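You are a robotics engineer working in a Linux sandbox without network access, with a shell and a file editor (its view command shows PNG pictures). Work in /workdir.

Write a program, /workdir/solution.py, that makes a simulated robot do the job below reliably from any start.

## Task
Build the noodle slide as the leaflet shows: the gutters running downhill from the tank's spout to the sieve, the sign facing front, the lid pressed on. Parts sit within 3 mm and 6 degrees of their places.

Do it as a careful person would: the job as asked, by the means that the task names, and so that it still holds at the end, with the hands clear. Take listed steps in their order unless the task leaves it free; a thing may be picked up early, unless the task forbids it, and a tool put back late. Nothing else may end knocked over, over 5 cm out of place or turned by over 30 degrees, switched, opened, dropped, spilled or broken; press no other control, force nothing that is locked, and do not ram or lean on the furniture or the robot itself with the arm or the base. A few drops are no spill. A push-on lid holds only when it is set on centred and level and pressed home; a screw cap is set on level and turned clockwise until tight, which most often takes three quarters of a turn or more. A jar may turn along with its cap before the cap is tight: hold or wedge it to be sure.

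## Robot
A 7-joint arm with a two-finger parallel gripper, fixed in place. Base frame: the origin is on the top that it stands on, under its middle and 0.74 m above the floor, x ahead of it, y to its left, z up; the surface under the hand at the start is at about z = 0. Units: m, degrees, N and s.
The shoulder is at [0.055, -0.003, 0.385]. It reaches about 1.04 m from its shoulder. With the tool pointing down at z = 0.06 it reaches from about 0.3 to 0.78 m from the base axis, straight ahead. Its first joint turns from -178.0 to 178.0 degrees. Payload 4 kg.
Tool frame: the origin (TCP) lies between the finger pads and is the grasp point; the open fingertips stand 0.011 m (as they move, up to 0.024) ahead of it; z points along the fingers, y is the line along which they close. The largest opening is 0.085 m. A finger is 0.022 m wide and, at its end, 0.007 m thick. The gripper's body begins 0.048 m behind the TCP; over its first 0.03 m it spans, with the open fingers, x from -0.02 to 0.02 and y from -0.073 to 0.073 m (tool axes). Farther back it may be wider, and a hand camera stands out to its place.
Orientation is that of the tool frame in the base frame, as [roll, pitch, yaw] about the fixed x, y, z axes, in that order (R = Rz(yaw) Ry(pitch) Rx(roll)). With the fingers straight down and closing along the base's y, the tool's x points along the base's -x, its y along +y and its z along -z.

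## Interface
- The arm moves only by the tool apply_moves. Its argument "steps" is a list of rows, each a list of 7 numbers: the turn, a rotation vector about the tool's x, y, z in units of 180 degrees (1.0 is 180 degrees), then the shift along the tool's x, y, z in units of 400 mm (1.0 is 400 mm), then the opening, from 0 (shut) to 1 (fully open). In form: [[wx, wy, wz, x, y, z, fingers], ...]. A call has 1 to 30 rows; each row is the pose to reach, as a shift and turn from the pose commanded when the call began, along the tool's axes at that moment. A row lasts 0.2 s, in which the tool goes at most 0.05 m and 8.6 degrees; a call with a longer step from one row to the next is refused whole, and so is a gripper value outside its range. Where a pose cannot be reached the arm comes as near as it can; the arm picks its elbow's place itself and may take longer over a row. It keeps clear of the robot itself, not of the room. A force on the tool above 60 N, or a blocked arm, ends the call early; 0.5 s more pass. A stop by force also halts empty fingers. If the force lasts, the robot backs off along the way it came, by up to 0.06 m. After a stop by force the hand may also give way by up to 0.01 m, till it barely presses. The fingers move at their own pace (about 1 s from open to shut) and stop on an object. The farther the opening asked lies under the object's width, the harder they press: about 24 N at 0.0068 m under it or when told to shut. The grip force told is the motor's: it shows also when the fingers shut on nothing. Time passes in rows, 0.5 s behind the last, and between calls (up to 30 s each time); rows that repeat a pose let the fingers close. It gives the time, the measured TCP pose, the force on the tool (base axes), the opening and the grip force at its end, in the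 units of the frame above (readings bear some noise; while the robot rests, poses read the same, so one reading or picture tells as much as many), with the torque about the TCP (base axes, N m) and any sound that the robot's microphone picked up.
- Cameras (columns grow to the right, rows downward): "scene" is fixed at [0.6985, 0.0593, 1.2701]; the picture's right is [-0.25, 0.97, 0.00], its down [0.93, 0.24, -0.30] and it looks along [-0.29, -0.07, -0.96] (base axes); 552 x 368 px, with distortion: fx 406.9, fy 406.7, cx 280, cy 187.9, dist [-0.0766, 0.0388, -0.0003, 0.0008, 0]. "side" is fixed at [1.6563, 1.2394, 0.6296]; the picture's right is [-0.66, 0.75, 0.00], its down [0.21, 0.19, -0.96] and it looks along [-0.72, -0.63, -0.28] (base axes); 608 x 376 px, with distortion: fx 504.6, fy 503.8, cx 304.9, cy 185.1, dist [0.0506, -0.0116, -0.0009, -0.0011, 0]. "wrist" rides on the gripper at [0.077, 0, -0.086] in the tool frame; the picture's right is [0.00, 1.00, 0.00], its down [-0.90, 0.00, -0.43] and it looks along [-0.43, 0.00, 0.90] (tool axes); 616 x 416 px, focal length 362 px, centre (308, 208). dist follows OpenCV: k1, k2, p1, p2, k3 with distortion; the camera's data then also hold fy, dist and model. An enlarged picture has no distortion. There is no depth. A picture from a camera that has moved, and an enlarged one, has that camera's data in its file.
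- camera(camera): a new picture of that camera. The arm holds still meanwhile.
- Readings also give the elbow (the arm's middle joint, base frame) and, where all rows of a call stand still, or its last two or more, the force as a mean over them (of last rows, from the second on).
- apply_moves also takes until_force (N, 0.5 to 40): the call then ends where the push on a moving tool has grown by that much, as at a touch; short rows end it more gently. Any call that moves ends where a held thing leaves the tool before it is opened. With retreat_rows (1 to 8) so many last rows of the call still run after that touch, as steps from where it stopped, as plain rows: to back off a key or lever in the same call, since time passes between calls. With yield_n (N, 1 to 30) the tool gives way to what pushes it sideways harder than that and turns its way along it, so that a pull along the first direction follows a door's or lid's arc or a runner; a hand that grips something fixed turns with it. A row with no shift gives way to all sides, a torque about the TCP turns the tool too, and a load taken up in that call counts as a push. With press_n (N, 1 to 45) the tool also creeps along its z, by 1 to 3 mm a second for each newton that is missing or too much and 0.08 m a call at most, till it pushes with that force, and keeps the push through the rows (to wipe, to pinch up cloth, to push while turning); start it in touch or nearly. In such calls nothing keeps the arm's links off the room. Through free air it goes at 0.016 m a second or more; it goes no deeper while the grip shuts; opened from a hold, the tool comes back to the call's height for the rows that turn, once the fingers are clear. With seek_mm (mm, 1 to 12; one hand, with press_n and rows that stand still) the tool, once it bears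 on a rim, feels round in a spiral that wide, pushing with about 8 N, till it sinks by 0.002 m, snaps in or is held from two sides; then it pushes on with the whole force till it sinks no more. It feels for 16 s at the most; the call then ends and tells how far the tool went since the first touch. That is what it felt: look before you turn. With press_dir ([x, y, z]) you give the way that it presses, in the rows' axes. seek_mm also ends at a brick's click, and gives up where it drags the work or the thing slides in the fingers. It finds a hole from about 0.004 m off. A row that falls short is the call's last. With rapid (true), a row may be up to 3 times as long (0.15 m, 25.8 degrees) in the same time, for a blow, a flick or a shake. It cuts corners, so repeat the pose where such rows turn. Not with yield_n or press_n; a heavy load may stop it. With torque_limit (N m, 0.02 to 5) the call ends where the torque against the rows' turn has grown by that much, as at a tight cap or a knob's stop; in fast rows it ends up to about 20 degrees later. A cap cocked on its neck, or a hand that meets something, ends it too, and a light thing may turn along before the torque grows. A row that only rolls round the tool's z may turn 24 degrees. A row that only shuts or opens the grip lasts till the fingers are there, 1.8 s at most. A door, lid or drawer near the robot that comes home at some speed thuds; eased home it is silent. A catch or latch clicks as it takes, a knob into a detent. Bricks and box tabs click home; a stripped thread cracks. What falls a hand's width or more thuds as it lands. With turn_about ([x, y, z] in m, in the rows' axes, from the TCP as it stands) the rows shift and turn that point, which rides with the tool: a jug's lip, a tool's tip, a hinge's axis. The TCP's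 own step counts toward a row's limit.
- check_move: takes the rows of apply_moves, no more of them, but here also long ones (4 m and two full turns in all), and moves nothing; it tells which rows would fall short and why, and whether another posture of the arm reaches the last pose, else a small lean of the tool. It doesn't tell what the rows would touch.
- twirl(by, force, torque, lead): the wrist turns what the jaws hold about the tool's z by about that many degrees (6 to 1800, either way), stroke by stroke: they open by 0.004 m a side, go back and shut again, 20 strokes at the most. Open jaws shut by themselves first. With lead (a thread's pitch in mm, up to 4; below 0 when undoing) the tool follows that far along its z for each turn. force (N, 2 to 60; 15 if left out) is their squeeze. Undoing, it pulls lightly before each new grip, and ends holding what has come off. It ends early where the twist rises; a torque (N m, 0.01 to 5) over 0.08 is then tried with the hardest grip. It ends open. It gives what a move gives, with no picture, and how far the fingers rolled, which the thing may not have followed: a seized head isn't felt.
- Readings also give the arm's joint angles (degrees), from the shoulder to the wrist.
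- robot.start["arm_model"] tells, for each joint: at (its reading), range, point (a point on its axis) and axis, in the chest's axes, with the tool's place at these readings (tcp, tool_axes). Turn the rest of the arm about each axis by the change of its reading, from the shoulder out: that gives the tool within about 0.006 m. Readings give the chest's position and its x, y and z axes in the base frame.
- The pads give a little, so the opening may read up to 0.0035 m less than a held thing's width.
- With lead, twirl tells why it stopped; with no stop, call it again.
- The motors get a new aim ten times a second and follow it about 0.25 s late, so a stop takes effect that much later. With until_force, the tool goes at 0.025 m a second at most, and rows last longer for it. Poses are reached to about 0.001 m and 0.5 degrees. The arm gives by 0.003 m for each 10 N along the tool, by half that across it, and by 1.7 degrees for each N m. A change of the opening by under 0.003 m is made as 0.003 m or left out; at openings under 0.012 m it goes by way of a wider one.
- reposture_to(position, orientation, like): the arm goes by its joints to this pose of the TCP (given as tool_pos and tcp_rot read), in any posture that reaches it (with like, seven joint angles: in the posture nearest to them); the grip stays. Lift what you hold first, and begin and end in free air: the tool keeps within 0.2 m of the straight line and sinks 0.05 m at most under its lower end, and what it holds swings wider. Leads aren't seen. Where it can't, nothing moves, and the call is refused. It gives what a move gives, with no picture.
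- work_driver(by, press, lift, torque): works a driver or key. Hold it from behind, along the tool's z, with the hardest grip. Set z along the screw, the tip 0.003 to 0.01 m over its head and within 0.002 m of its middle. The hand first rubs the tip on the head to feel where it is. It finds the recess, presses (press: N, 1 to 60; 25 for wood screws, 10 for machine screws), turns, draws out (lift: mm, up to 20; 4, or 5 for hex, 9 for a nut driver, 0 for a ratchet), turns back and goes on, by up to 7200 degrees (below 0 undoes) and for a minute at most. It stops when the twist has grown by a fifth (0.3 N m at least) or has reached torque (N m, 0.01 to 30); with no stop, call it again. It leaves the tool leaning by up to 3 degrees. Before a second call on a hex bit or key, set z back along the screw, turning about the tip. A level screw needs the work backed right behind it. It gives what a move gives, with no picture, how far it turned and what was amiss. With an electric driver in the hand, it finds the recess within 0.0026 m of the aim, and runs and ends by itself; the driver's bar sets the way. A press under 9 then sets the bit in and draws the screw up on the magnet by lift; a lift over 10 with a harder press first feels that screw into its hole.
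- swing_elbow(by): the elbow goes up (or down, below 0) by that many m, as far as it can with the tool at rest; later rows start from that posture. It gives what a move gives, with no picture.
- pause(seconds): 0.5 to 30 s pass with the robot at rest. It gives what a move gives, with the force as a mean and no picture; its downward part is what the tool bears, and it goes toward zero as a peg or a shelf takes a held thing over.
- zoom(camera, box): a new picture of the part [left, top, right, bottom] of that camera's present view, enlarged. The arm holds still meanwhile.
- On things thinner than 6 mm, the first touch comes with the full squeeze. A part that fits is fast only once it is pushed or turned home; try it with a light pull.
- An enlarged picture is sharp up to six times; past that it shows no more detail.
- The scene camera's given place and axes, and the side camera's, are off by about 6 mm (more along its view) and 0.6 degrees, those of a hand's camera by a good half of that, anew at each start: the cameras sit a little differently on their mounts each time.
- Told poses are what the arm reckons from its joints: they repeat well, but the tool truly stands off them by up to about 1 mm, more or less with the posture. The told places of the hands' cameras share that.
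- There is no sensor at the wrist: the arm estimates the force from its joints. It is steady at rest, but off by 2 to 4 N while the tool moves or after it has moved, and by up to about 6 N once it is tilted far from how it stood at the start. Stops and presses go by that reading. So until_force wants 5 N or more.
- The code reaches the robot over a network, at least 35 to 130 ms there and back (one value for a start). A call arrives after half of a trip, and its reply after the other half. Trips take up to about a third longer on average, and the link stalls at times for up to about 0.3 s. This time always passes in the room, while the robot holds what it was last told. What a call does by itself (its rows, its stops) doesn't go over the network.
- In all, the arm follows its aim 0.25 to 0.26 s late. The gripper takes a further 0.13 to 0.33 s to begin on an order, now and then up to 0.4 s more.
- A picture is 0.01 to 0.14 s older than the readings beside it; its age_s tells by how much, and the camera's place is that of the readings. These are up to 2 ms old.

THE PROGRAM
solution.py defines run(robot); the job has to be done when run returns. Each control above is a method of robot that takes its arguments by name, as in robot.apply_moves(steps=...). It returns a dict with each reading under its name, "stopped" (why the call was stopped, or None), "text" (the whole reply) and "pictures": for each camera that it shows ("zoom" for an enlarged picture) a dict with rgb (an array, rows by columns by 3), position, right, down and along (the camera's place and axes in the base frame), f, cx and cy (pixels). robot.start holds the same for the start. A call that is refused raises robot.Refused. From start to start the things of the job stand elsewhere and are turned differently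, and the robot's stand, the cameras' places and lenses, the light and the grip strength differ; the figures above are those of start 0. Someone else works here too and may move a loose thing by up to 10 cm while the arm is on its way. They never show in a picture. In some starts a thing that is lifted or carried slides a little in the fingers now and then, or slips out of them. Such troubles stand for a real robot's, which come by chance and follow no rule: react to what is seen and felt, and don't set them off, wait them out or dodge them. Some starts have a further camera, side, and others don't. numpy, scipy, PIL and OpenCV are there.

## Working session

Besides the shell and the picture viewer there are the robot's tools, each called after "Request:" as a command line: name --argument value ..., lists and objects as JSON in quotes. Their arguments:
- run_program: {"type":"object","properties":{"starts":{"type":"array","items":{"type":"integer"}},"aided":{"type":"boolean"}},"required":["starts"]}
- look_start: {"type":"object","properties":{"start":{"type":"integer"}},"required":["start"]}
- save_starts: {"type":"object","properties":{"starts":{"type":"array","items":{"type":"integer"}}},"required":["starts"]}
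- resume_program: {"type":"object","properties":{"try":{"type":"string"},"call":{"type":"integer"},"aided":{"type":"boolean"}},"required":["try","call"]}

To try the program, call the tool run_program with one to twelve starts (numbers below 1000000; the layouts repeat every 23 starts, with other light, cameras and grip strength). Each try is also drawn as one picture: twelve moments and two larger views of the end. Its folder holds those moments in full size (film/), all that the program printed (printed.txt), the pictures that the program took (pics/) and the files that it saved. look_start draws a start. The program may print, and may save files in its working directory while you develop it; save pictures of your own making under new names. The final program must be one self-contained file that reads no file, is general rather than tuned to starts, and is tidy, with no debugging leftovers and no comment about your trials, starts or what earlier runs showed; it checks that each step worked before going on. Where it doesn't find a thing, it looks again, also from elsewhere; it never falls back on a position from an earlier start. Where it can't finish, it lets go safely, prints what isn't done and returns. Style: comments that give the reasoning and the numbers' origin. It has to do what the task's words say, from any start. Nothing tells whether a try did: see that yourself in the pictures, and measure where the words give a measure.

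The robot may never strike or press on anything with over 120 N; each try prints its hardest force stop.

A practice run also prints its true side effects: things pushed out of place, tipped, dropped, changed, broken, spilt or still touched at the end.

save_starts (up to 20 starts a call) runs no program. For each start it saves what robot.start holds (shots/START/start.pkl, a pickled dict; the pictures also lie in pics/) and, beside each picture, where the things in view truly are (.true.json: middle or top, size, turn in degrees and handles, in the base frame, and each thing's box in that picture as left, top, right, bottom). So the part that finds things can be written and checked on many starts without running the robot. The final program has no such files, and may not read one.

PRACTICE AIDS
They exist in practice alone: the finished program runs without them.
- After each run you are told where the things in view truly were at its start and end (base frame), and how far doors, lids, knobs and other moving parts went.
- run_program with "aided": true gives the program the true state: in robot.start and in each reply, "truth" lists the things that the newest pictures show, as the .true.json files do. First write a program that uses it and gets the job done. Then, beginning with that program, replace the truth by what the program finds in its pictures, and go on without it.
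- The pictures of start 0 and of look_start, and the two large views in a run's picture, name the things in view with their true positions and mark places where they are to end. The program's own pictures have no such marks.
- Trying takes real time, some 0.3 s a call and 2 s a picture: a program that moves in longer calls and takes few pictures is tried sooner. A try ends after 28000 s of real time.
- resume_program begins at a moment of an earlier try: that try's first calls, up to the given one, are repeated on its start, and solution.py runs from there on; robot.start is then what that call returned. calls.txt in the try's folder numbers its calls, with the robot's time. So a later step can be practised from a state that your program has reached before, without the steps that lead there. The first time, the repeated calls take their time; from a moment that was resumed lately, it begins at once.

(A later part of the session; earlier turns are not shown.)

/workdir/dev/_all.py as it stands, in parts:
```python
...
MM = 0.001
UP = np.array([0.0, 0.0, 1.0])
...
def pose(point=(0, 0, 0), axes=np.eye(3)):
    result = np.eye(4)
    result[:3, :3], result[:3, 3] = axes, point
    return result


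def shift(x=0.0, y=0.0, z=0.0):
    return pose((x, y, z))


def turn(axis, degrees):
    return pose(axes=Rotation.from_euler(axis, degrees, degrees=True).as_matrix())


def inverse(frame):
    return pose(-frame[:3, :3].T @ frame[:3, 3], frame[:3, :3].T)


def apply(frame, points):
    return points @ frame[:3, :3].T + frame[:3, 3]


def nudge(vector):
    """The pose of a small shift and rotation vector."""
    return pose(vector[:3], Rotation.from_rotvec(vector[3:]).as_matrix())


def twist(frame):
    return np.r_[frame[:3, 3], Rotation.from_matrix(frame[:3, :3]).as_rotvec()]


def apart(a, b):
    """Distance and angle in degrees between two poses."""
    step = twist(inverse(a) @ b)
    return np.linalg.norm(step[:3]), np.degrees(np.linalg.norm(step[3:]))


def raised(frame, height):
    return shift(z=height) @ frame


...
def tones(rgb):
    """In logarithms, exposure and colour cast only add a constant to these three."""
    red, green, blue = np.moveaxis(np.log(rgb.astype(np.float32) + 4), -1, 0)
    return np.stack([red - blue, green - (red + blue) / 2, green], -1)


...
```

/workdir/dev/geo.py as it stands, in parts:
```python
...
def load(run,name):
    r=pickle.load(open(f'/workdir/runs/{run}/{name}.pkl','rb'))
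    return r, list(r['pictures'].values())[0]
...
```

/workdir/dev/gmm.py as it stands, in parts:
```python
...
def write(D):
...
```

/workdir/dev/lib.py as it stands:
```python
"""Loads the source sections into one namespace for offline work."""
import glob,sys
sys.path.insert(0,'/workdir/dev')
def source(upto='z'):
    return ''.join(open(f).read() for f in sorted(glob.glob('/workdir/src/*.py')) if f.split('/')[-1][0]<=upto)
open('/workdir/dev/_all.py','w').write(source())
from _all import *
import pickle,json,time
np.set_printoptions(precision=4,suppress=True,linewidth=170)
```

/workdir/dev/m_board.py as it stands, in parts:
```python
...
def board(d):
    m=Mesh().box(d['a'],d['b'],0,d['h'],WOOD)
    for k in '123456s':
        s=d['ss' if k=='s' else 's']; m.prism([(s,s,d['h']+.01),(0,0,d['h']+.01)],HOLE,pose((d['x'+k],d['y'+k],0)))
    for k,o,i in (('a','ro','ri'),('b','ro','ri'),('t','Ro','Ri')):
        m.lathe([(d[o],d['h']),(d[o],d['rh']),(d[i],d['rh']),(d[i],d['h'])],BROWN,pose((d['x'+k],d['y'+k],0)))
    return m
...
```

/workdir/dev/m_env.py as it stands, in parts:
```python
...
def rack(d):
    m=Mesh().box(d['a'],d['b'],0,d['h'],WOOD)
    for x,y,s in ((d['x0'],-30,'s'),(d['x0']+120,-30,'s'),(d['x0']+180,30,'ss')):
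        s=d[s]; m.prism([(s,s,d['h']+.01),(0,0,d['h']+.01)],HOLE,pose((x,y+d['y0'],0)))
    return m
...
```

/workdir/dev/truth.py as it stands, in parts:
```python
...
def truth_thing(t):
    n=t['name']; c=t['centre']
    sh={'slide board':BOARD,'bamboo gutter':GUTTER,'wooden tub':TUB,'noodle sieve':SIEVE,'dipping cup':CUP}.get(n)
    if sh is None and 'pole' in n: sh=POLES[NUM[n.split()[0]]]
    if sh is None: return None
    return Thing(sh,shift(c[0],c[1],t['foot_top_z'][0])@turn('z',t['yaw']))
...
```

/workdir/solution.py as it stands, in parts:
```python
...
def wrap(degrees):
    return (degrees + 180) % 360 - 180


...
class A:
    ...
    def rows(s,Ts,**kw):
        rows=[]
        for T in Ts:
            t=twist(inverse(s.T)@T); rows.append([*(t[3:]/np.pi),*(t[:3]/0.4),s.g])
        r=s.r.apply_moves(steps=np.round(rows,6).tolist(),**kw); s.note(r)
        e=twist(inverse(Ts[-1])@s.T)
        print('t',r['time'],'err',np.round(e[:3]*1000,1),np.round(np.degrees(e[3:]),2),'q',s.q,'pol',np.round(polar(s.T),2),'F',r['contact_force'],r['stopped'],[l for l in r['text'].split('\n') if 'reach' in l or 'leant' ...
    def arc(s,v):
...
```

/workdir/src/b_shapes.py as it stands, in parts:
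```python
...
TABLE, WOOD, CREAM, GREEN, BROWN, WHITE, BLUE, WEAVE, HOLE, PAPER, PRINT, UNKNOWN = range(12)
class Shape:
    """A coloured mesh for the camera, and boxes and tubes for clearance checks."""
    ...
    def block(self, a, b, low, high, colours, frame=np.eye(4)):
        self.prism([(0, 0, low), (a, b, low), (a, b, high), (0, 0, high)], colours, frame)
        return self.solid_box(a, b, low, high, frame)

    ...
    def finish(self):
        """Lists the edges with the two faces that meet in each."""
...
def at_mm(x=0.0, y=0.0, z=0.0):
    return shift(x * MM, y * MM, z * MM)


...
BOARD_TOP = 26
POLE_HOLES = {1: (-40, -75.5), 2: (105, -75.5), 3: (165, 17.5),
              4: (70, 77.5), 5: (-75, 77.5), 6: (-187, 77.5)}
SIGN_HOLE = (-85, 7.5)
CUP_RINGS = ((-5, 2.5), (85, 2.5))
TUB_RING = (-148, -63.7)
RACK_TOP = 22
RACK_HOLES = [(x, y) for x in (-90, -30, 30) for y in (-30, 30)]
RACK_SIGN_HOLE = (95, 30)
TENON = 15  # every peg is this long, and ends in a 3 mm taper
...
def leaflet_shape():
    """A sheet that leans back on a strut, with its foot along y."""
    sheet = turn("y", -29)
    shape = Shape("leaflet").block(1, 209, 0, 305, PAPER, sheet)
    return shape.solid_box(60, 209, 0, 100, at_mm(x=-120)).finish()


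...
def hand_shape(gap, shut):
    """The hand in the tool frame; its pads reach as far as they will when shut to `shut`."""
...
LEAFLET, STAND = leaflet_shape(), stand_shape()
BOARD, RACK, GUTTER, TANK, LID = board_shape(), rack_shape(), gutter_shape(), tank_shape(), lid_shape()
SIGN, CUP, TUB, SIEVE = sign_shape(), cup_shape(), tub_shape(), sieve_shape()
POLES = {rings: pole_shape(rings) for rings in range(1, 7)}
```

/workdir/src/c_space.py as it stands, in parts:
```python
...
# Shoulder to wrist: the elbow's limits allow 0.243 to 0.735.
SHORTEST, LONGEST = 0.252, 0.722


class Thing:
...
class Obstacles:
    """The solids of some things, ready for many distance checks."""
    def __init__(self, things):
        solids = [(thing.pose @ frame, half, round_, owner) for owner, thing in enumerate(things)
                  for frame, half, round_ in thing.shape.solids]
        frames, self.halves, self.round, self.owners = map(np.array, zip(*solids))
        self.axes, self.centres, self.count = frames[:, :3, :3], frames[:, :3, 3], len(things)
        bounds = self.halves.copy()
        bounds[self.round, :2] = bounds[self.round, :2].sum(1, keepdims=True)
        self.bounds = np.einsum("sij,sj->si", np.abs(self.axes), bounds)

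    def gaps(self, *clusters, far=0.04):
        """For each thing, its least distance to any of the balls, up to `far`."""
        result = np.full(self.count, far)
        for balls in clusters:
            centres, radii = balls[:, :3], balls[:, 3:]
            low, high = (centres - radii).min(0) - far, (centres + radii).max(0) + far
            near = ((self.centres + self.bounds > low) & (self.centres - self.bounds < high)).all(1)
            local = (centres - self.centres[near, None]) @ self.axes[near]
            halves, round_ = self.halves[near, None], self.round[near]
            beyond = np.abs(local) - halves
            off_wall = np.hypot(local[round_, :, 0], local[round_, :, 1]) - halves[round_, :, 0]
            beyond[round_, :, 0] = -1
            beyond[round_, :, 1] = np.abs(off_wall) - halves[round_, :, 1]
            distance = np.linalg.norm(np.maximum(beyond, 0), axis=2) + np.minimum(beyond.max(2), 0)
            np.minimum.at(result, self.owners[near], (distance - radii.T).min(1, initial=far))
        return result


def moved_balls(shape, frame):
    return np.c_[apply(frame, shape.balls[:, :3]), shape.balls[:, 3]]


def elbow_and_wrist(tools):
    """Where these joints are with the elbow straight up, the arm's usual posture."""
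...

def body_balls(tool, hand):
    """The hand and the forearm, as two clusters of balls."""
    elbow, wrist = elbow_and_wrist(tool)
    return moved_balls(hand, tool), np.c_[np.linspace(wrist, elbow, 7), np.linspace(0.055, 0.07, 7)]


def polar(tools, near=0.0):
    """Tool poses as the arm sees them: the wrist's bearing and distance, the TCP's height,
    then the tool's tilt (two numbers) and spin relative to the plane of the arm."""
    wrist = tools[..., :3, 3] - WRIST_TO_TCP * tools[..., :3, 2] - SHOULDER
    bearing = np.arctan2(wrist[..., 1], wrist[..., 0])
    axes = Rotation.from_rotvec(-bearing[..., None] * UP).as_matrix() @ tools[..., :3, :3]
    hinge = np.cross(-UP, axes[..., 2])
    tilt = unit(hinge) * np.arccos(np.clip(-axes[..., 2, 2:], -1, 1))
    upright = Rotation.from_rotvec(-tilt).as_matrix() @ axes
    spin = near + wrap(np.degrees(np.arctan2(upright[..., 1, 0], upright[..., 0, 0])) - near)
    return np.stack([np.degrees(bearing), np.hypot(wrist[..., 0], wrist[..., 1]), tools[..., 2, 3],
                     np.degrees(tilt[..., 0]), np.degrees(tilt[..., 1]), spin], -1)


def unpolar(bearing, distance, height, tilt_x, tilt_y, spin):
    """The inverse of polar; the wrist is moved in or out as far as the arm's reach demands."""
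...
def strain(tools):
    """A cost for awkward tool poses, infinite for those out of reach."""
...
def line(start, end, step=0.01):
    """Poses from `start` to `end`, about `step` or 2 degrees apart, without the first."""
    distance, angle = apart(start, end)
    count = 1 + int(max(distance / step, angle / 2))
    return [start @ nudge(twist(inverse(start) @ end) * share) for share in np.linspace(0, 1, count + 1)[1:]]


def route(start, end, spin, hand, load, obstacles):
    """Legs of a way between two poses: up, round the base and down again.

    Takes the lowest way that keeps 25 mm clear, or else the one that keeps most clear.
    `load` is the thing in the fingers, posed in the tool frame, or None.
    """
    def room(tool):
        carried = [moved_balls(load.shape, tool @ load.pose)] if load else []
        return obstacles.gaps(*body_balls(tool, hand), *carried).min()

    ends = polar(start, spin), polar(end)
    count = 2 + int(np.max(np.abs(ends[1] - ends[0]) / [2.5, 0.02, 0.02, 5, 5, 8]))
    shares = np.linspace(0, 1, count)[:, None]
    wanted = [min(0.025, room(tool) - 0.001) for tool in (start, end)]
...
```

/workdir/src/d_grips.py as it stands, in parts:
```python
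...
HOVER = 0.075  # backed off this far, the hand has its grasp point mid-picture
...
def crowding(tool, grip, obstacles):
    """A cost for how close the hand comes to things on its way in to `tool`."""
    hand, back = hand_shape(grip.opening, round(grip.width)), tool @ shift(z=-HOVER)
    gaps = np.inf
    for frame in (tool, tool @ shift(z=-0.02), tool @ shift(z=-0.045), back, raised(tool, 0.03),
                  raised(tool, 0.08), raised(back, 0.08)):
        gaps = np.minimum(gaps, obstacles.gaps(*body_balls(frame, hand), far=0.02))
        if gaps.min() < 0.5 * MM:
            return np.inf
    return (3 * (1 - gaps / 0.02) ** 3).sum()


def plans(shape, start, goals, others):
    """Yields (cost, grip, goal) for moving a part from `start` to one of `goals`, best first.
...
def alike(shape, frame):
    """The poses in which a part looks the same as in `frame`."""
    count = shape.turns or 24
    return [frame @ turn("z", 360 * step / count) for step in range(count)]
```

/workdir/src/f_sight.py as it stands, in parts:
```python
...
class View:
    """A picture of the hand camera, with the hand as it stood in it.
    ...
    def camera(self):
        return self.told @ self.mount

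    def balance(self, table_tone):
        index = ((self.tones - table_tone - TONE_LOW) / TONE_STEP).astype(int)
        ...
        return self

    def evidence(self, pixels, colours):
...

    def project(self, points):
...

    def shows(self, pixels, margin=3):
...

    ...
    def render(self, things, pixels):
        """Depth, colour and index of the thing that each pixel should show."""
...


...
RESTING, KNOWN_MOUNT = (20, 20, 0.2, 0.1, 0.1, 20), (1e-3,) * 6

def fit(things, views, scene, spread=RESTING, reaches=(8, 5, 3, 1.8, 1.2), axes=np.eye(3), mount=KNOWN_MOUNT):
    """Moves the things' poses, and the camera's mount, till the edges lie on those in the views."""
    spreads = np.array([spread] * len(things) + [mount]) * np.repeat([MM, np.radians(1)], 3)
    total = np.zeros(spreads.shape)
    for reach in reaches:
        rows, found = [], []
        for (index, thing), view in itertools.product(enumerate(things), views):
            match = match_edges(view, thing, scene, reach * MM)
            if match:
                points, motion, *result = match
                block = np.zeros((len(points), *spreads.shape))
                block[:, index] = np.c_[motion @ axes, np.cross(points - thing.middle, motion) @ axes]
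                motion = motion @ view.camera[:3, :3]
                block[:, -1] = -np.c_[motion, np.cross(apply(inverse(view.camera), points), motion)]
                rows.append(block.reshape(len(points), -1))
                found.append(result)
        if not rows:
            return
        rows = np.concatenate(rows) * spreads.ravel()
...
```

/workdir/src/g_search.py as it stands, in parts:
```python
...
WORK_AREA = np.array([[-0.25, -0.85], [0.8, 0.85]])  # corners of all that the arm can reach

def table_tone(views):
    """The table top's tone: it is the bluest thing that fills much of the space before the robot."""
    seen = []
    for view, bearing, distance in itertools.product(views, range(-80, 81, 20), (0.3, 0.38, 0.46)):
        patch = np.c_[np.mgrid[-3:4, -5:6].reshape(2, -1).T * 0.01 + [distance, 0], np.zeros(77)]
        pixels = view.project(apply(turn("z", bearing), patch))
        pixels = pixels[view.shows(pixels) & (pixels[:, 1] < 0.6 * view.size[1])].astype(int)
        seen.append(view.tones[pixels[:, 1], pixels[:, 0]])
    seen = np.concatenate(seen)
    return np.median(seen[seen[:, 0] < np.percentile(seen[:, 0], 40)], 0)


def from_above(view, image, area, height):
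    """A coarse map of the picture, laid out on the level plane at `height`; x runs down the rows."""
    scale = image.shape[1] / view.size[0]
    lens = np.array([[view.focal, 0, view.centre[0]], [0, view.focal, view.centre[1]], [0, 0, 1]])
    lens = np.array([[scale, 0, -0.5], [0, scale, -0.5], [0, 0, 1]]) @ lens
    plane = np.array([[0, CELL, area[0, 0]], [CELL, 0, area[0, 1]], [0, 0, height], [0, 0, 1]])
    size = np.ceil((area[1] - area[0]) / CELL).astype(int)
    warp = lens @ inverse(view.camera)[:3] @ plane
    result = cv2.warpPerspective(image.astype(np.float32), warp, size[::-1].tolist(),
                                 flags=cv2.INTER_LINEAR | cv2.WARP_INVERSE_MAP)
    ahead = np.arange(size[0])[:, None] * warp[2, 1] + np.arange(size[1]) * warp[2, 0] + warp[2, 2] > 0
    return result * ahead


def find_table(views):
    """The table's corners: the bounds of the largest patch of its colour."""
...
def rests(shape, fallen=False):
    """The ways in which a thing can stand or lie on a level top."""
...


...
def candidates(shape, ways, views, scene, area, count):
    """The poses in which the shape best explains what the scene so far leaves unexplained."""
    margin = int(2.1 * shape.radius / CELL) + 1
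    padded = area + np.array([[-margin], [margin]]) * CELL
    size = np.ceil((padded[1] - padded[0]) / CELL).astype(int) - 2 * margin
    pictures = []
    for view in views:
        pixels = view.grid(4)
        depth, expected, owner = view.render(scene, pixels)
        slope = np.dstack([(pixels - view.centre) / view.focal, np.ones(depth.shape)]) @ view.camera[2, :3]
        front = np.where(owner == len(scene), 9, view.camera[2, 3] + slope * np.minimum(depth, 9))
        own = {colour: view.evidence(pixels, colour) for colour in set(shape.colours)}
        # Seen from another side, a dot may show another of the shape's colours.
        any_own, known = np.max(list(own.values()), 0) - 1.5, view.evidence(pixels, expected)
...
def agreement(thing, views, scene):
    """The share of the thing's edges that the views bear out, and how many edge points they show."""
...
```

View /workdir/view/leaf.png

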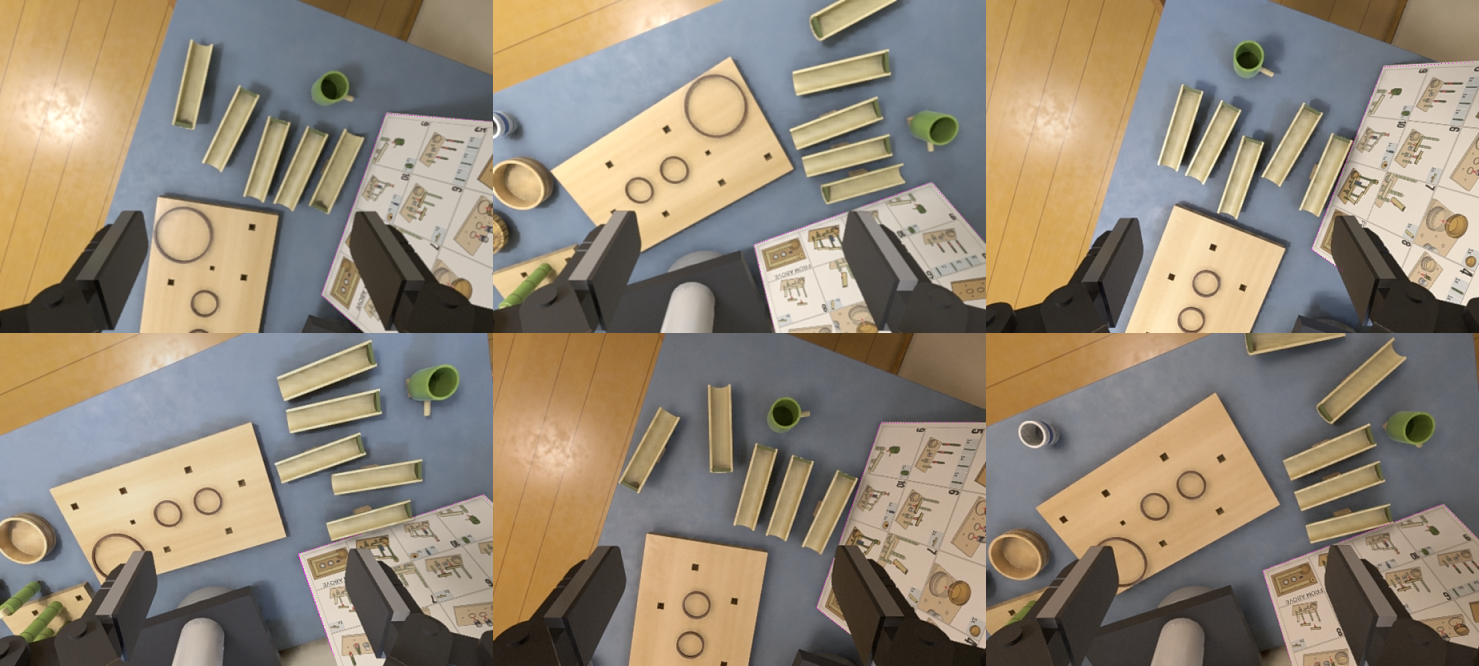

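```bash
cd /workdir && python3 - <<'E'
s=open('src/g_search.py').read()
old=s[s.index("def table_tone"):s.index("def from_above")]
s=s.replace(old,'''def table_tone(views):
    """The table top's tone: it is the bluest thing that fills much of the pictures."""
    seen = np.concatenate([view.tones[:view.size[1] * 3 // 5:4, ::4].reshape(-1, 3) for view in views])
    warmth = np.percentile(seen[:, 0], 10)
    return np.median(seen[np.abs(seen[:, 0] - warmth) < 0.1], 0)


''')
open('src/g_search.py','w').write(s)
s=open('src/b_shapes.py').read()
s=s.replace('sheet = turn("y", -29)','sheet = at_mm(z=4) @ turn("y", -28)')
open('src/b_shapes.py','w').write(s)

s=open('src/c_space.py').read()
s=s.replace('''        self.axes, self.centres, self.count = frames[:, :3, :3], frames[:, :3, 3], len(things)
''','''        self.axes, self.centres = frames[:, :3, :3], frames[:, :3, 3]
        self.own_stand = np.array([thing.shape is STAND for thing in things])
''')
s=s.replace('''    def gaps(self, *clusters, far=0.04):
        """For each thing, its least distance to any of the balls, up to `far`."""
        result = np.full(self.count, far)
        for balls in clusters:
            centres, radii = balls[:, :3], balls[:, 3:]
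            low, high = (centres - radii).min(0) - far, (centres + radii).max(0) + far
            near = ((self.centres + self.bounds > low) & (self.centres - self.bounds < high)).all(1)
            local = (centres - self.centres[near, None]) @ self.axes[near]
            halves, round_ = self.halves[near, None], self.round[near]
            beyond = np.abs(local) - halves
            off_wall = np.hypot(local[round_, :, 0], local[round_, :, 1]) - halves[round_, :, 0]
            beyond[round_, :, 0] = -1
            beyond[round_, :, 1] = np.abs(off_wall) - halves[round_, :, 1]
            distance = np.linalg.norm(np.maximum(beyond, 0), axis=2) + np.minimum(beyond.max(2), 0)
            np.minimum.at(result, self.owners[near], (distance - radii.T).min(1, initial=far))
        return result


def moved_balls(shape, frame):
    return np.c_[apply(frame, shape.balls[:, :3]), shape.balls[:, 3]]
''','''    def ball_gaps(self, centres, radii):
        """For each thing, its least distance to any of the balls, up to FAR."""
        low, high = (centres - radii[:, None]).min(0) - FAR, (centres + radii[:, None]).max(0) + FAR
        near = ((self.centres + self.bounds > low) & (self.centres - self.bounds < high)).all(1)
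        local = (centres - self.centres[near, None]) @ self.axes[near]
        halves, round_ = self.halves[near, None], self.round[near]
        beyond = np.abs(local) - halves
        off_wall = np.hypot(local[round_, :, 0], local[round_, :, 1]) - halves[round_, :, 0]
        beyond[round_, :, 0] = -1
        beyond[round_, :, 1] = np.abs(off_wall) - halves[round_, :, 1]
        distance = np.linalg.norm(np.maximum(beyond, 0), axis=2) + np.minimum(beyond.max(2), 0)
        result = np.full(len(self.own_stand), FAR)
        np.minimum.at(result, self.owners[near], (distance - radii).min(1, initial=FAR))
        return result

    def part_gaps(self, shape, frame):
        return self.ball_gaps(apply(frame, shape.balls[:, :3]), shape.balls[:, 3])

    def gaps(self, tool, hand, load=None):
        """The same for the hand, the forearm and `load`, a thing posed in the tool frame."""
        elbow, wrist = elbow_and_wrist(tool)
        # The robot swings its elbow clear of its own stand by itself.
        forearm = self.ball_gaps(np.linspace(wrist, elbow, 7), np.linspace(0.055, 0.07, 7))
        result = np.minimum(np.where(self.own_stand, FAR, forearm), self.part_gaps(hand, tool))
        return np.minimum(result, self.part_gaps(load.shape, tool @ load.pose)) if load else result
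''')
old=s[s.index("def body_balls"):s.index("def polar(")]
s=s.replace(old,'')
s=s.replace('''        carried = [moved_balls(load.shape, tool @ load.pose)] if load else []
        return obstacles.gaps(*body_balls(tool, hand), *carried).min()
''','''        return obstacles.gaps(tool, hand, load).min()
''')
s=s.replace("SHORTEST, LONGEST = 0.252, 0.722\n","SHORTEST, LONGEST = 0.252, 0.722\nFAR = 0.03  # gaps wider than this are all equally good\n")
s=s.replace('''    `load` is the thing in the fingers, posed in the tool frame, or None.
''','')
open('src/c_space.py','w').write(s)
s=open('src/d_grips.py').read()
s=s.replace("obstacles.gaps(*body_balls(frame, hand), far=0.02))","obstacles.gaps(frame, hand))").replace("    gaps = np.inf\n","    gaps = 0.02\n")
open('src/d_grips.py','w').write(s)

s=open('src/f_sight.py').read()
s=s.replace('''def fit(things, views, scene, spread=RESTING, reaches=(8, 5, 3, 1.8, 1.2), axes=np.eye(3), mount=KNOWN_MOUNT):
    """Moves the things' poses, and the camera's mount, till the edges lie on those in the views."""
    spreads = np.array([spread] * len(things) + [mount]) * np.repeat([MM, np.radians(1)], 3)
    total = np.zeros(spreads.shape)
    for reach in reaches:
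        rows, found = [], []
        for (index, thing), view in itertools.product(enumerate(things), views):
''','''def fit(things, views, scene, spread=RESTING, reaches=(8, 5, 3, 1.8, 1.2), axes=np.eye(3), mount=KNOWN_MOUNT):
    """Moves the things as one body, and the camera's mount, till the edges lie on those in the views."""
    spreads = np.r_[spread, mount] * np.tile(np.repeat([MM, np.radians(1)], 3), 2)
    total = np.zeros(12)
    for reach in reaches:
        rows, found, pivot = [], [], pose(things[0].middle, axes)
        for thing, view in itertools.product(things, views):
''')
old=s[s.index("                block = np.zeros((len(points)"):]
s=s.replace(old,'''                of_body, of_camera = motion @ axes, -motion @ view.camera[:3, :3]
                rows.append(np.c_[of_body, np.cross(apply(inverse(pivot), points), of_body),
                                  of_camera, np.cross(apply(inverse(view.camera), points), of_camera)])
                found.append(result)
        if not rows:
            return
        rows, step = np.concatenate(rows) * spreads, np.zeros(12)
        offsets, weights, widths = np.concatenate(found, 1)
        for scale in (1.0, 0.5, 0.3, 0.2, 0.2):  # ever less trust in edges that disagree with the rest
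            trust = weights / (1 + ((offsets - rows @ step) / (scale * widths)) ** 2)
            step = np.linalg.solve(rows.T * trust @ rows + np.eye(12), rows.T @ (trust * offsets) - total)
        total += step
        for thing in things:
            thing.pose = pivot @ nudge((step * spreads)[:6]) @ inverse(pivot) @ thing.pose
        views[0].mount[:] = views[0].mount @ nudge((step * spreads)[6:])
''')
open('src/f_sight.py','w').write(s)
E
cat > src/h_arm.py <<'E'


# ------------------------------------------------------------------------ arm

class Trouble(Exception):
    """A step didn't go as planned."""


class Arm:
    def __init__(self, robot):
        self.robot, self.opening = robot, 85
        self.load = None  # the thing in the fingers, posed in the tool frame
        self.spin = robot.start["joint angles"][6]
        self.note(robot.start)

    def note(self, reply):
        axes = Rotation.from_euler("xyz", reply["tcp_rot"], degrees=True).as_matrix()
        self.tool = pose(reply["tool_pos"], axes)
        self.spin = polar(self.tool, self.spin)[5]
        self.gap, self.stopped = reply["finger_gap"] / MM, reply["stopped"]

    @property
    def hand(self):
        gap = int(np.clip(round(self.gap), 0, 85))
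        return hand_shape(gap, gap)

    def rows(self, poses, **options):
        """One call through these poses. Each is taken from where the tool is, which undoes any sag."""
        steps = np.array([twist(inverse(self.tool) @ frame) for frame in poses])
        steps = np.c_[steps[:, 3:] / np.pi, steps[:, :3] / 0.4, np.full(len(steps), self.opening / 85)]
        self.note(self.robot.apply_moves(steps=steps.round(6).tolist(), **options))
        if self.stopped and "until_force" not in options:
            raise Trouble(self.stopped)

    def follow(self, poses, pace=0.035, **options):
        """Runs along the poses at up to `pace` a row, easing in and out of each call."""
        poses = [self.tool, *poses]
        effort = np.cumsum([0] + [max(distance / pace, angle / 6.5, 1e-6)
                                  for distance, angle in map(apart, poses, poses[1:])])
        bounds = np.linspace(0, effort[-1], 2 + int(effort[-1] / 24))
        for begin, end in zip(bounds, bounds[1:]):
            speeds = np.r_[0.3, 0.7, np.ones(max(int(np.ceil(end - begin)) - 2, 0)), 0.7, 0.3]
            marks = np.interp(begin + (end - begin) * np.cumsum(speeds) / speeds.sum(), effort, range(len(poses)))
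            index = np.minimum(marks.astype(int), len(poses) - 2)
            self.rows([poses[at] @ nudge(twist(inverse(poses[at]) @ poses[at + 1]) * share)
                       for at, share in zip(index, marks - index)], **options)
            if self.stopped:
                return

    def go(self, target, pace=0.02):
        """Straight to the target, and again if the tool ends up beside it."""
        for _ in range(4):
            distance, angle = apart(self.tool, target)
            if distance < 0.3 * MM and angle < 0.15:
                return
            self.follow(line(self.tool, target), pace)
        if distance > 2 * MM or angle > 1:
            raise Trouble("the arm doesn't get there")

    def feel(self, target, force, pace):
        """Straight towards the target till the tool meets `force`; tells whether it did."""
        self.follow(line(self.tool, target), pace, until_force=force)
        return bool(self.stopped)

    def travel(self, target, things):
        legs = route(self.tool, target, self.spin, self.hand, self.load, Obstacles(things))
        if legs is None:
            raise Trouble("no clear way")
        for leg in legs:
            if len(leg) > 1:
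                self.follow(leg)
                if apart(self.tool, leg[-1])[0] > 0.02:
                    raise Trouble("the arm doesn't get there")
        self.go(target)

    def set_fingers(self, opening):
        if opening != self.opening:
            self.opening = opening
            self.rows([self.tool] * 3)
E
cat > src/i_bench.py <<'E'


# --------------------------------------------------- what is where on the table

# Tool poses, as for unpolar, whose pictures together cover the table from right to left.
SURVEY = [SURVEY_HERE]
# Large and plain things first: what they explain can't then be mistaken for a small thing.
PARTS = [POLES[6], POLES[5], POLES[4], POLES[3], *[GUTTER] * 5, TUB, SIEVE, TANK, POLES[2], POLES[1],
         SIGN, CUP, CUP, LID]
MOUNT_ERROR = (3, 3, 6, 0.4, 0.4, 0.4)  # as stated for the hand camera
IN_HAND = (6, 1.5, 6, 2, 6, 4)  # along the tool's axes: the pads fix little but y and the roll


def lookalikes(shape):
    """Turns about its own axis that are easily confused with no turn."""
    if shape is TANK:
        return range(0, 360, 20)
    return (0, 30, 60) if shape.turns == 4 else (0, 180) if shape.turns else (0,)


def merit(thing, views, scene):
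    """How well a pose fits, by its edges and a little by the colours inside them."""
    colours = []
    for view in views:
        corners = view.project(apply(thing.pose, thing.shape.vertices))
        low, high = np.clip([corners.min(0), corners.max(0)], 0, view.size)
        pixels = low + (high - low) * (np.mgrid[:30, :30].reshape(2, -1).T + 0.5) / 30
        _, colour, owner = view.render(scene, pixels)
        colours.append(view.evidence(pixels, colour)[(owner == scene.index(thing)) & view.shows(pixels)])
    colours = np.concatenate(colours)
    return agreement(thing, views, scene)[0] + 0.1 * (colours.mean() if len(colours) else -5)


class Bench:
    def __init__(self, robot):
        self.robot, self.arm, self.mount = robot, Arm(robot), np.eye(4)
        self.camera_in_tool = inverse(self.arm.tool) @ View(robot.start["pictures"]["wrist"], None, None).told
        self.things, self.tone, self.area = [Thing(STAND)], np.zeros(3), WORK_AREA
        self.board = self.rack = None

    def without(self, thing):
        return [other for other in self.things if other is not thing]

    def look(self):
        view = View(self.robot.camera(camera="wrist")["pictures"]["wrist"], None, self.mount)
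        self.arm.tool = view.told @ inverse(self.camera_in_tool)
        view.hand = Thing(self.arm.hand, self.arm.tool)
        return view.balance(self.tone)

    def sweep(self):
        """Pictures of the whole table from high up, starting at the nearer end."""
        arm, views = self.arm, []
        for numbers in SURVEY[::1 if arm.tool[1, 3] < 0 else -1]:
            arm.travel(unpolar(*numbers), self.things)
            views.append(self.look())
        return views

    def view_of(self, point, distance, spin=0):
        """Moves the camera to see `point` from that far, with about that spin of the hand."""
        tools = np.array([pose(point) @ turn("z", heading) @ turn("x", 180) @ turn("y", pitch)
                          @ shift(*-apply(self.camera_in_tool, distance * UP))
                          for heading in range(0, 360, 15) for pitch in (0, -15, 15, -30, 30)])
        obstacles = Obstacles(self.things)
        costs = strain(tools) + np.abs(polar(tools)[:, 5] - spin) / 30
        for index in np.argsort(costs)[:np.isfinite(costs).sum()]:
            if obstacles.gaps(tools[index], self.arm.hand).min() > 0.025:
                self.arm.travel(tools[index], self.things)
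                return self.look()
        raise Trouble("no place to look from")

    def holes(self, shape):
        """The poses in which a pole or the sign stands in the rack."""
        spots = [RACK_SIGN_HOLE] if shape is SIGN else RACK_HOLES if shape.turns == 4 else []
        return [self.rack.pose @ at_mm(*spot, RACK_TOP - TENON) for spot in spots]

    def find(self, shape, views, area, spread=RESTING, reaches=(6, 4, 2.5)):
        """Adds the thing of this shape that the views show best, if they show one."""
        options = []
        for score, frame in candidates(shape, rests(shape), views, self.things, area, 4):
            for hole in self.holes(shape) if frame[2, 2] > 0.99 else []:
                if np.linalg.norm((hole - frame)[:2, 3]) < 0.015:
                    frame = min((hole @ turn("z", yaw) for yaw in range(0, 360, 90)), key=lambda f: apart(f, frame)[1])
            thing = Thing(shape, frame)
            fit([thing], views, self.things + [thing], spread, reaches)
            options.append((merit(thing, views, self.things + [thing]), score, thing))
        quality, _, thing = max(options, key=lambda option: option[0] + 0.1 * option[1], default=(0, 0, None))
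        if quality < 0.15:
            return None
        self.things.append(thing)
        return thing

    def refine(self, thing, views, spread=RESTING, reaches=(6, 4, 2.5, 1.5, 1), turns=(0,), axes=np.eye(3)):
        """Fits a known thing anew, from the best of some turns about its axis; tells how well."""
        options, start = [], thing.pose
        for angle in turns:
            thing.pose = start @ turn("z", angle)
            fit([thing], views, self.things, spread, reaches, axes)
            options.append((merit(thing, views, self.things), thing.pose))
        quality, thing.pose = max(options, key=lambda option: option[0])
        return quality

    def survey(self):
        arm = self.arm
        arm.go(raised(arm.tool, max(0.45 - arm.tool[2, 3], 0)), 0.035)
        views = self.sweep()
        self.tone = table_tone(views)
        self.area = find_table([view.balance(self.tone) for view in views])
        (back, right), (front, left) = self.area / MM
        self.things += [
            Thing(Shape("table").block((front - back) / 2, (left - right) / 2, -30, 0, TABLE).finish(),
                  at_mm((front + back) / 2, (left + right) / 2)),
            # The table stands against a wall.
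            Thing(Shape("wall").block(100, 2000, -700, 2000, UNKNOWN).finish(), at_mm(back - 115))]
        self.board = self.find_board(views)
        self.find(LEAFLET, views, self.area, reaches=(15, 10, 6, 3))
        self.rack = self.find(RACK, views, self.area)
        missing = [shape for shape in PARTS if not self.find(shape, views, self.area)]
        for thing in self.things[5:]:
            self.refine(thing, views, reaches=(3, 2), turns=lookalikes(thing.shape)[:2] if thing is self.rack else (0,))
        # Close pictures with the hand turned three ways tell the mount's shift from its tilt.
        views += [self.view_of(self.board.middle, 0.2, spin) for spin in (0, -100, 100)]
        fit([self.board], views, self.things, reaches=(6, 4, 2.5, 1.5, 1, 1), mount=MOUNT_ERROR)
        for thing in self.things[4:]:
            self.refine(thing, views, reaches=(4, 2.5, 1.5))
        return missing

    def find_board(self, views):
        options = []
        for _, frame in candidates(BOARD, rests(BOARD), views, self.things, self.area, 3):
            board, self.mount[:] = Thing(BOARD, frame), np.eye(4)
            fit([board], views, self.things + [board], reaches=(12, 8, 5, 3), mount=MOUNT_ERROR)
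            options.append((agreement(board, views, self.things + [board])[0], board, self.mount.copy()))
        _, board, self.mount[:] = max(options, key=lambda option: option[0])
        self.things.append(board)
        return board
E
cat > src/j_job.py <<'E'


# -------------------------------------------------------------------- the job

class Step:
    """One part's place: in the frame of the part that carries it, and how deep it goes in (mm)."""

    def __init__(self, shape, where, base, frame, depth):
        self.shape, self.where, self.base, self.frame, self.depth = shape, where, base, frame, depth
        self.part = None


def leaflet_steps():
    cups = [Step(CUP, "in its ring", None, at_mm(*ring, BOARD_TOP), 6) for ring in CUP_RINGS]
    tub = Step(TUB, "in its ring", None, at_mm(*TUB_RING, BOARD_TOP), 6)
    sieve = Step(SIEVE, "in the tub", tub, at_mm(z=14), 22)
    poles = {rings: Step(POLES[rings], "in its hole", None, at_mm(*hole, BOARD_TOP - TENON), TENON)
             for rings, hole in POLE_HOLES.items()}

    def on_pole(shape, rings, downhill):
        frame = shift(z=POLES[rings].height - TENON * MM) @ turn("z", downhill)
        return Step(shape, f"on the {rings}-ring pole", poles[rings], frame, TENON)

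    gutters = [on_pole(GUTTER, rings, downhill) for rings, downhill in enumerate((180, 180, -90, 0, 0), 1)]
    tank = on_pole(TANK, 6, 0)
    sign = Step(SIGN, "in its hole", None, at_mm(*SIGN_HOLE, BOARD_TOP - TENON), TENON)
    lid = Step(LID, "pressed on the tank", tank, at_mm(z=73), 7)
    return [*cups, tub, sieve, *poles.values(), *gutters, tank, sign, lid]


def nearest_alike(shape, frame, reference):
    """Of the poses that look like `frame`, the one turned most like `reference`."""
    step = inverse(frame) @ reference
    angle = np.degrees(np.arctan2(step[1, 0] - step[0, 1], step[0, 0] + step[1, 1]))
    return frame @ turn("z", round(angle * shape.turns / 360) * 360 / shape.turns if shape.turns else angle)


class Job(Bench):
    def __init__(self, robot):
        super().__init__(robot)
        self.steps = leaflet_steps()

    def goal(self, step):
        return (step.base.part if step.base else self.board).pose @ step.frame

    def built(self):
        return [step.part for step in self.steps if step.part]

    def choose(self, step):
        options = []
        for thing in self.things:
            if thing.shape is step.shape and thing not in self.built():
                goals = alike(step.shape, self.goal(step))
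                options += [(*plan, thing) for plan in itertools.islice(
                    plans(thing.shape, thing.pose, goals, self.without(thing)), 1)]
        if not options:
            raise Trouble("no grip")
        return min(options, key=lambda option: option[0])[1:]

    def pick(self, thing, grip):
        arm = self.arm
        arm.set_fingers(grip.opening)
        arm.travel(thing.pose @ grip.pose @ shift(z=-HOVER), self.things)
        before = thing.pose
        quality = self.refine(thing, [self.look()], turns=lookalikes(thing.shape))
        thing.pose = nearest_alike(thing.shape, thing.pose, before)
        distance, angle = apart(before, thing.pose)
        if quality < 0.25:
            raise Trouble("it isn't where it was")
        if distance > 6 * MM or angle > 12:
            return False
        tool = thing.pose @ grip.pose
        arm.go(tool @ shift(z=-HOVER))
        if arm.feel(tool, 8, 0.005):
            raise Trouble("touched something on the way in")
        arm.go(tool)
        self.look()
        arm.set_fingers(0)
        if not grip.width - 5 < arm.gap < grip.width + 3:
            raise Trouble("nothing in the fingers")
        arm.load = Thing(thing.shape, inverse(arm.tool) @ thing.pose)
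        arm.go(raised(arm.tool, 0.03), 0.008)
        return True

    def check_load(self, thing):
        """Measures how the part sits in the fingers; returns the picture."""
        view, arm = self.look(), self.arm
        thing.pose = before = arm.tool @ arm.load.pose
        quality = self.refine(thing, [view], IN_HAND, axes=arm.tool[:3, :3])
        if quality < 0.2:
            raise Trouble("it isn't in the fingers as it was")
        thing.pose = nearest_alike(thing.shape, thing.pose, before) if not thing.shape.turns else thing.pose
        arm.load.pose = inverse(arm.tool) @ thing.pose
        return view

    def check_board(self, view):
        """Fits the board with its poles anew; all that is built on it goes along."""
        before = self.board.pose
        poles = [part for part in self.built() if part.shape.turns == 4]
        fit([self.board, *poles], [view], self.things, (3, 3, 0.5, 0.1, 0.1, 1), (4, 2.5, 1.5, 1))
        for part in self.built():
            if part not in poles:
                part.pose = self.board.pose @ inverse(before) @ part.pose

    def put(self, thing, step, grip, goal):
        arm, above = self.arm, (step.depth + 8) * MM
        self.check_load(thing)
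        arm.travel(raised(goal, above + 0.01) @ inverse(arm.load.pose), self.without(thing))
        for _ in range(3):
            for _ in range(4):
                self.check_board(self.check_load(thing))
                goal = nearest_alike(thing.shape, self.goal(step), goal)
                tool = goal @ inverse(arm.load.pose)
                distance, angle = apart(raised(goal, above), thing.pose)
                arm.go(raised(tool, above))
                if distance < 1.5 * MM and angle < 1:
                    break
            arm.feel(raised(tool, -0.006), 7, 0.002)
            if thing.shape is LID:
                arm.feel(raised(tool, -0.02), 35, 0.002)
            if arm.tool[2, 3] - tool[2, 3] < 2.5 * MM:
                break
            arm.go(raised(tool, above), 0.008)
        else:
            raise Trouble("it doesn't go in")
        arm.set_fingers(min(round(grip.width) + 8, grip.opening))
        arm.load, thing.pose = None, self.goal(step)
        arm.go(arm.tool @ shift(z=-HOVER), 0.012)
        self.refine(thing, [self.look()], (1, 1, 1, 0.5, 0.5, 2), (3, 2, 1.2, 1))
        step.part = thing

    def do(self, step):
        for _ in range(3):
            grip, goal, thing = self.choose(step)
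            if self.pick(thing, grip):
                return self.put(thing, step, grip, goal)
        raise Trouble("it keeps moving")


def run(robot):
    job = Job(robot)
    job.survey()
    for step in job.steps:
        job.do(step)
E
cd dev && python3 - <<'E'
s=open('/workdir/src/i_bench.py').read()
open('/workdir/src/i_bench.py','w').write(s.replace('SURVEY_HERE',''))
from lib import *
for x,y,z,yaw,pitch in [(0.36,-0.42,0.62,-70,-20),(0.46,-0.25,0.60,-20,-8),(0.40,0,0.62,0,-22),(0.42,0.36,0.62,30,-15),(0.16,0.50,0.62,70,-15),(0.40,0.22,0.50,75,5)]:
    R=(turn('z',yaw)@turn('x',180)@turn('y',-pitch))[:3,:3]; T=pose(np.array([x,y,z])-R@[0.077,0,-0.086],R); print(polar(T).round(2),strain(T))
E
```

```text
[-48.36   0.37   0.51  -7.38 -18.59 -21.64] 0.6643321700825758
[-35.49   0.37   0.5    2.14  -7.71  15.49] 0.27834145729980975
[  0.     0.18   0.51  -0.   -22.     0.  ] 0.55
[ 50.13   0.38   0.52  -5.16 -14.08 -20.13] 0.5066105521476151
[ 81.71   0.38   0.52  -3.04 -14.69 -11.71] 0.4520606301457653
[26.86  0.36  0.42 -3.72  3.34 48.14] 0.33199808323562385
```

```bash
cd /workdir && python3 - <<'E'
s=open('src/i_bench.py').read()
s=s.replace("SURVEY = []","""SURVEY = [(-48, 0.37, 0.51, -7, -19, -22), (-35, 0.37, 0.5, 2, -8, 15), (0, 0.2, 0.51, 0, -20, 0),
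          (27, 0.36, 0.44, -4, 3, 48), (50, 0.38, 0.52, -5, -14, -20), (82, 0.38, 0.52, -3, -15, -12)]""")
open('src/i_bench.py','w').write(s)
E
cat > dev/hook.py <<'E'


# ===== development harness
import pickle as _pk, time as _tm, traceback as _tb
_LOG=open('log.txt','w'); _STATE=[]; _N=[0]; _JOB=[None]; _TRUTH=[None]
np.set_printoptions(precision=4,suppress=True,linewidth=200)
def log(*a): print(*a,file=_LOG,flush=True)
def _fmt(T):
    t=twist(T); return '['+' '.join(f'{x*1e3:.1f}' for x in t[:3])+' | '+' '.join(f'{x:.1f}' for x in np.degrees(t[3:]))+']'
def _delta(a,b):
    return '['+' '.join(f'{x*1e3:.1f}' for x in (b-a)[:3,3])+' | '+' '.join(f'{x:.1f}' for x in np.degrees(Rotation.from_matrix(b[:3,:3]@a[:3,:3].T).as_rotvec()))+']'
_TN={'board':'slide board','gutter':'bamboo gutter','tub':'wooden tub','sieve':'noodle sieve','cup':'dipping cup'}
_TN.update({f'{k+1}-ring pole':w+' ring bamboo pole' for k,w in enumerate('one two three four five six'.split())})
def _err(th):
    c=[t for t in _TRUTH[0] or [] if t['name']==_TN.get(th.shape.name)]
    if not c: return ''
    t=min(c,key=lambda t:np.linalg.norm(th.middle-t['centre'])); yaw=np.degrees(np.arctan2(th.pose[1,0],th.pose[0,0]))-t['yaw']; n=th.shape.turns
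    return f" TRUE-err {np.round((th.middle-t['centre'])*1e3,1)} yaw {wrap(yaw*n)/n if n else 0:.1f} tilt {t['tilt']}"
class _Proxy:
    def __init__(s,r): s.r=r; s.start=r.start; s.Refused=r.Refused
    def __getattr__(s,name):
        def call(**kw):
            _N[0]+=1; r=getattr(s.r,name)(**kw)
            if r.get('truth'): _TRUTH[0]=r['truth']
            if name=='apply_moves':
                extra=[l for l in r['text'].split('\n') if not l.startswith(('time:','tool_pos','tcp_rot','contact_force','moment','finger_gap','grip_force','joint angles','elbow'))]
                log(f"  #{_N[0]} t={r['time']} n={len(kw['steps'])}",{k:v for k,v in kw.items() if k!='steps'} or '',r['tool_pos'],'F',r['contact_force'],'gap',r['finger_gap'],'q',np.round(r['joint angles']).astype(int),r['stopped'] or '',' '.join(extra)[:300])
            else: log(f'  #{_N[0]} {name}',r['text'][:400] if name=='check_move' else '')
            return r
        return call
def _wrap(cls,name,after=None,before=None):
    f=getattr(cls,name,None)
    if f is None: return
    def g(self,*a,**k):
        pre=before(self,*a,**k) if before else None
        try: r=f(self,*a,**k)
        except Trouble as e:
            if not getattr(e,'logged',0): log('!! TROUBLE in',name,e); print('trouble',_N[0],name,str(e)[:100]); e.logged=1
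            raise
        if after: after(self,r,pre,*a,**k)
        return r
    setattr(cls,name,g)
def _snap(s): return dict(things=[(t.shape.name,t.pose.copy()) for t in s.things],mount=s.mount.copy(),tone=s.tone,area=s.area)
def _looked(s,v,pre):
    if _STATE: _STATE[-1]['after']=pre
    _STATE.append(dict(call=_N[0],told=v.told,tool=s.arm.tool,gap=s.arm.gap,load=s.arm.load and (s.arm.load.shape.name,s.arm.load.pose),before=pre,fits=[]))
_wrap(Bench,'look',_looked,_snap)
def _refined(s,r,pre,th,views,*a,**k):
    log('   refine',th.shape.name,f'q={r:.2f}',_delta(pre,th.pose),_err(th))
    if len(views)==1: _STATE[-1]['fits'].append((th.shape.name,pre,th.pose.copy(),r))
_wrap(Bench,'refine',_refined,lambda s,th,*a,**k:th.pose.copy())
_wrap(Bench,'find',lambda s,r,pre,sh,*a,**k:log('   find',sh.name,r and _fmt(r.pose)))
_wrap(Bench,'survey',lambda s,r,pre:log('SURVEY mount',_fmt(s.mount),'tone',s.tone,'area',s.area.ravel(),'board',_fmt(s.board.pose),_err(s.board),'cpu',round(_tm.process_time())))
_wrap(Job,'check_board',lambda s,r,pre,v,*a:log('   board',_delta(pre,s.board.pose),'agree %.2f %d'%agreement(s.board,[v],s.things)),lambda s,*a:s.board.pose.copy())
_wrap(Job,'pick',None,lambda s,th,g,*a:log(' PICK',th.shape.name,_fmt(th.pose),'opening',g.opening,'polar',polar(th.pose@g.pose).round(2)))
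_wrap(Job,'put',None,lambda s,th,st,g,goal,*a:log(' PUT',th.shape.name,'polar',polar(goal@g.pose).round(2)))
_wrap(Job,'do',None,lambda s,st:log('STEP',st.shape.name,st.where,'cpu',round(_tm.process_time())))
_wrap(Arm,'feel',lambda s,r,pre,t,*a,**k:log('   feel',r,'left',_delta(t,s.tool)))
_wrap(Arm,'go',lambda s,r,pre,t,*a,**k:log('   at',_delta(t,s.tool)) if apart(t,s.tool)[0]>.0003 else None)
_wrap(Arm,'travel')
_wrap(Job,'__init__',lambda s,*a:_JOB.__setitem__(0,s))
_run=run
def run(robot):
    try: _run(_Proxy(robot))
    except Exception as e: log(_tb.format_exc()); print('EXC',_N[0],repr(e)[:150])
    finally:
        if _STATE: _STATE[-1]['after']=_snap(_JOB[0])
        _pk.dump(_STATE,open('state.pkl','wb')); print('calls',_N[0],'cpu',round(_tm.process_time()))
E
cat > build.sh <<'E'
#!/bin/bash
# build.sh [final] [extra.py]
cd /workdir; cat src/*.py > solution.py
if [ "$1" != final ]; then cat dev/hook.py $1 >> solution.py; fi
python3 -c "import ast;ast.parse(open('solution.py').read())" && wc -l solution.py
E
chmod +x build.sh && ./build.sh
```

```text
1345 solution.py
```

Request:
run_program --starts '[1]' --aided true

```text
start 1: the program ran to its end; ended at 154 s after 89 calls; force stops 0; side effects: ns cup1 is still touched; picture: runs/011_start1/film.png
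truly, at the start (base frame, m): slide board middle [0.361, -0.032, 0.016], turned 91.0 degrees; one ring bamboo pole middle [0.408, 0.557, 0.038], turned 135.0 degrees; two ring bamboo pole middle [0.027, 0.411, 0.058], turned -106.0 degrees; three ring bamboo pole middle [0.2, 0.33, 0.085], turned 90.0 degrees; four ring bamboo pole middle [0.14, 0.39, 0.105], turned 90.0 degrees; five ring bamboo pole middle [0.14, 0.27, 0.125], turned 90.0 degrees; six ring bamboo pole middle [0.14, 0.33, 0.145], turned 90.0 degrees; bamboo gutter middle [0.496, -0.366, 0.024], turned -109.0 degrees; bamboo gutter middle [0.407, -0.398, 0.024], turned 89.0 degrees; bamboo gutter middle [0.32, -0.393, 0.024], turned 80.0 degrees; bamboo gutter middle [0.24, -0.433, 0.024], turned 90.0 degrees; bamboo gutter middle [0.148, -0.414, 0.024], turned -110.0 degrees; wooden tub middle [0.266, 0.56, 0.018], turned 85.0 degrees; noodle sieve middle [0.325, 0.408, 0.018], turned 62.0 degrees; dipping cup middle [0.151, 0.155, 0.024], turned -163.0 degrees; dipping cup middle [0.514, 0.309, 0.024], turned -145.0 degrees
truly, at the end (base frame, m): slide board middle [0.361, -0.032, 0.016], turned 91.0 degrees; one ring bamboo pole middle [0.408, 0.557, 0.038], turned 135.0 degrees; two ring bamboo pole middle [0.027, 0.411, 0.058], turned -106.0 degrees; three ring bamboo pole middle [0.2, 0.33, 0.085], turned 90.0 degrees; four ring bamboo pole middle [0.14, 0.39, 0.105], turned 90.0 degrees; five ring bamboo pole middle [0.14, 0.27, 0.125], turned 90.0 degrees; six ring bamboo pole middle [0.14, 0.33, 0.145], turned 90.0 degrees; bamboo gutter middle [0.496, -0.366, 0.024], turned -109.0 degrees; bamboo gutter middle [0.407, -0.398, 0.024], turned 89.0 degrees; bamboo gutter middle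 [0.32, -0.393, 0.024], turned 80.0 degrees; bamboo gutter middle [0.24, -0.433, 0.024], turned 90.0 degrees; bamboo gutter middle [0.148, -0.414, 0.024], turned -110.0 degrees; wooden tub middle [0.266, 0.56, 0.018], turned 85.0 degrees; noodle sieve middle [0.325, 0.408, 0.018], turned 62.0 degrees; dipping cup middle [0.151, 0.155, 0.024], turned -163.0 degrees; dipping cup middle [0.365, -0.038, 0.078], turned 166.0 degrees
trouble 89 put it isn't in the fingers as it was
EXC 89 Trouble("it isn't in the fingers as it was")
calls 89 cpu 19
```

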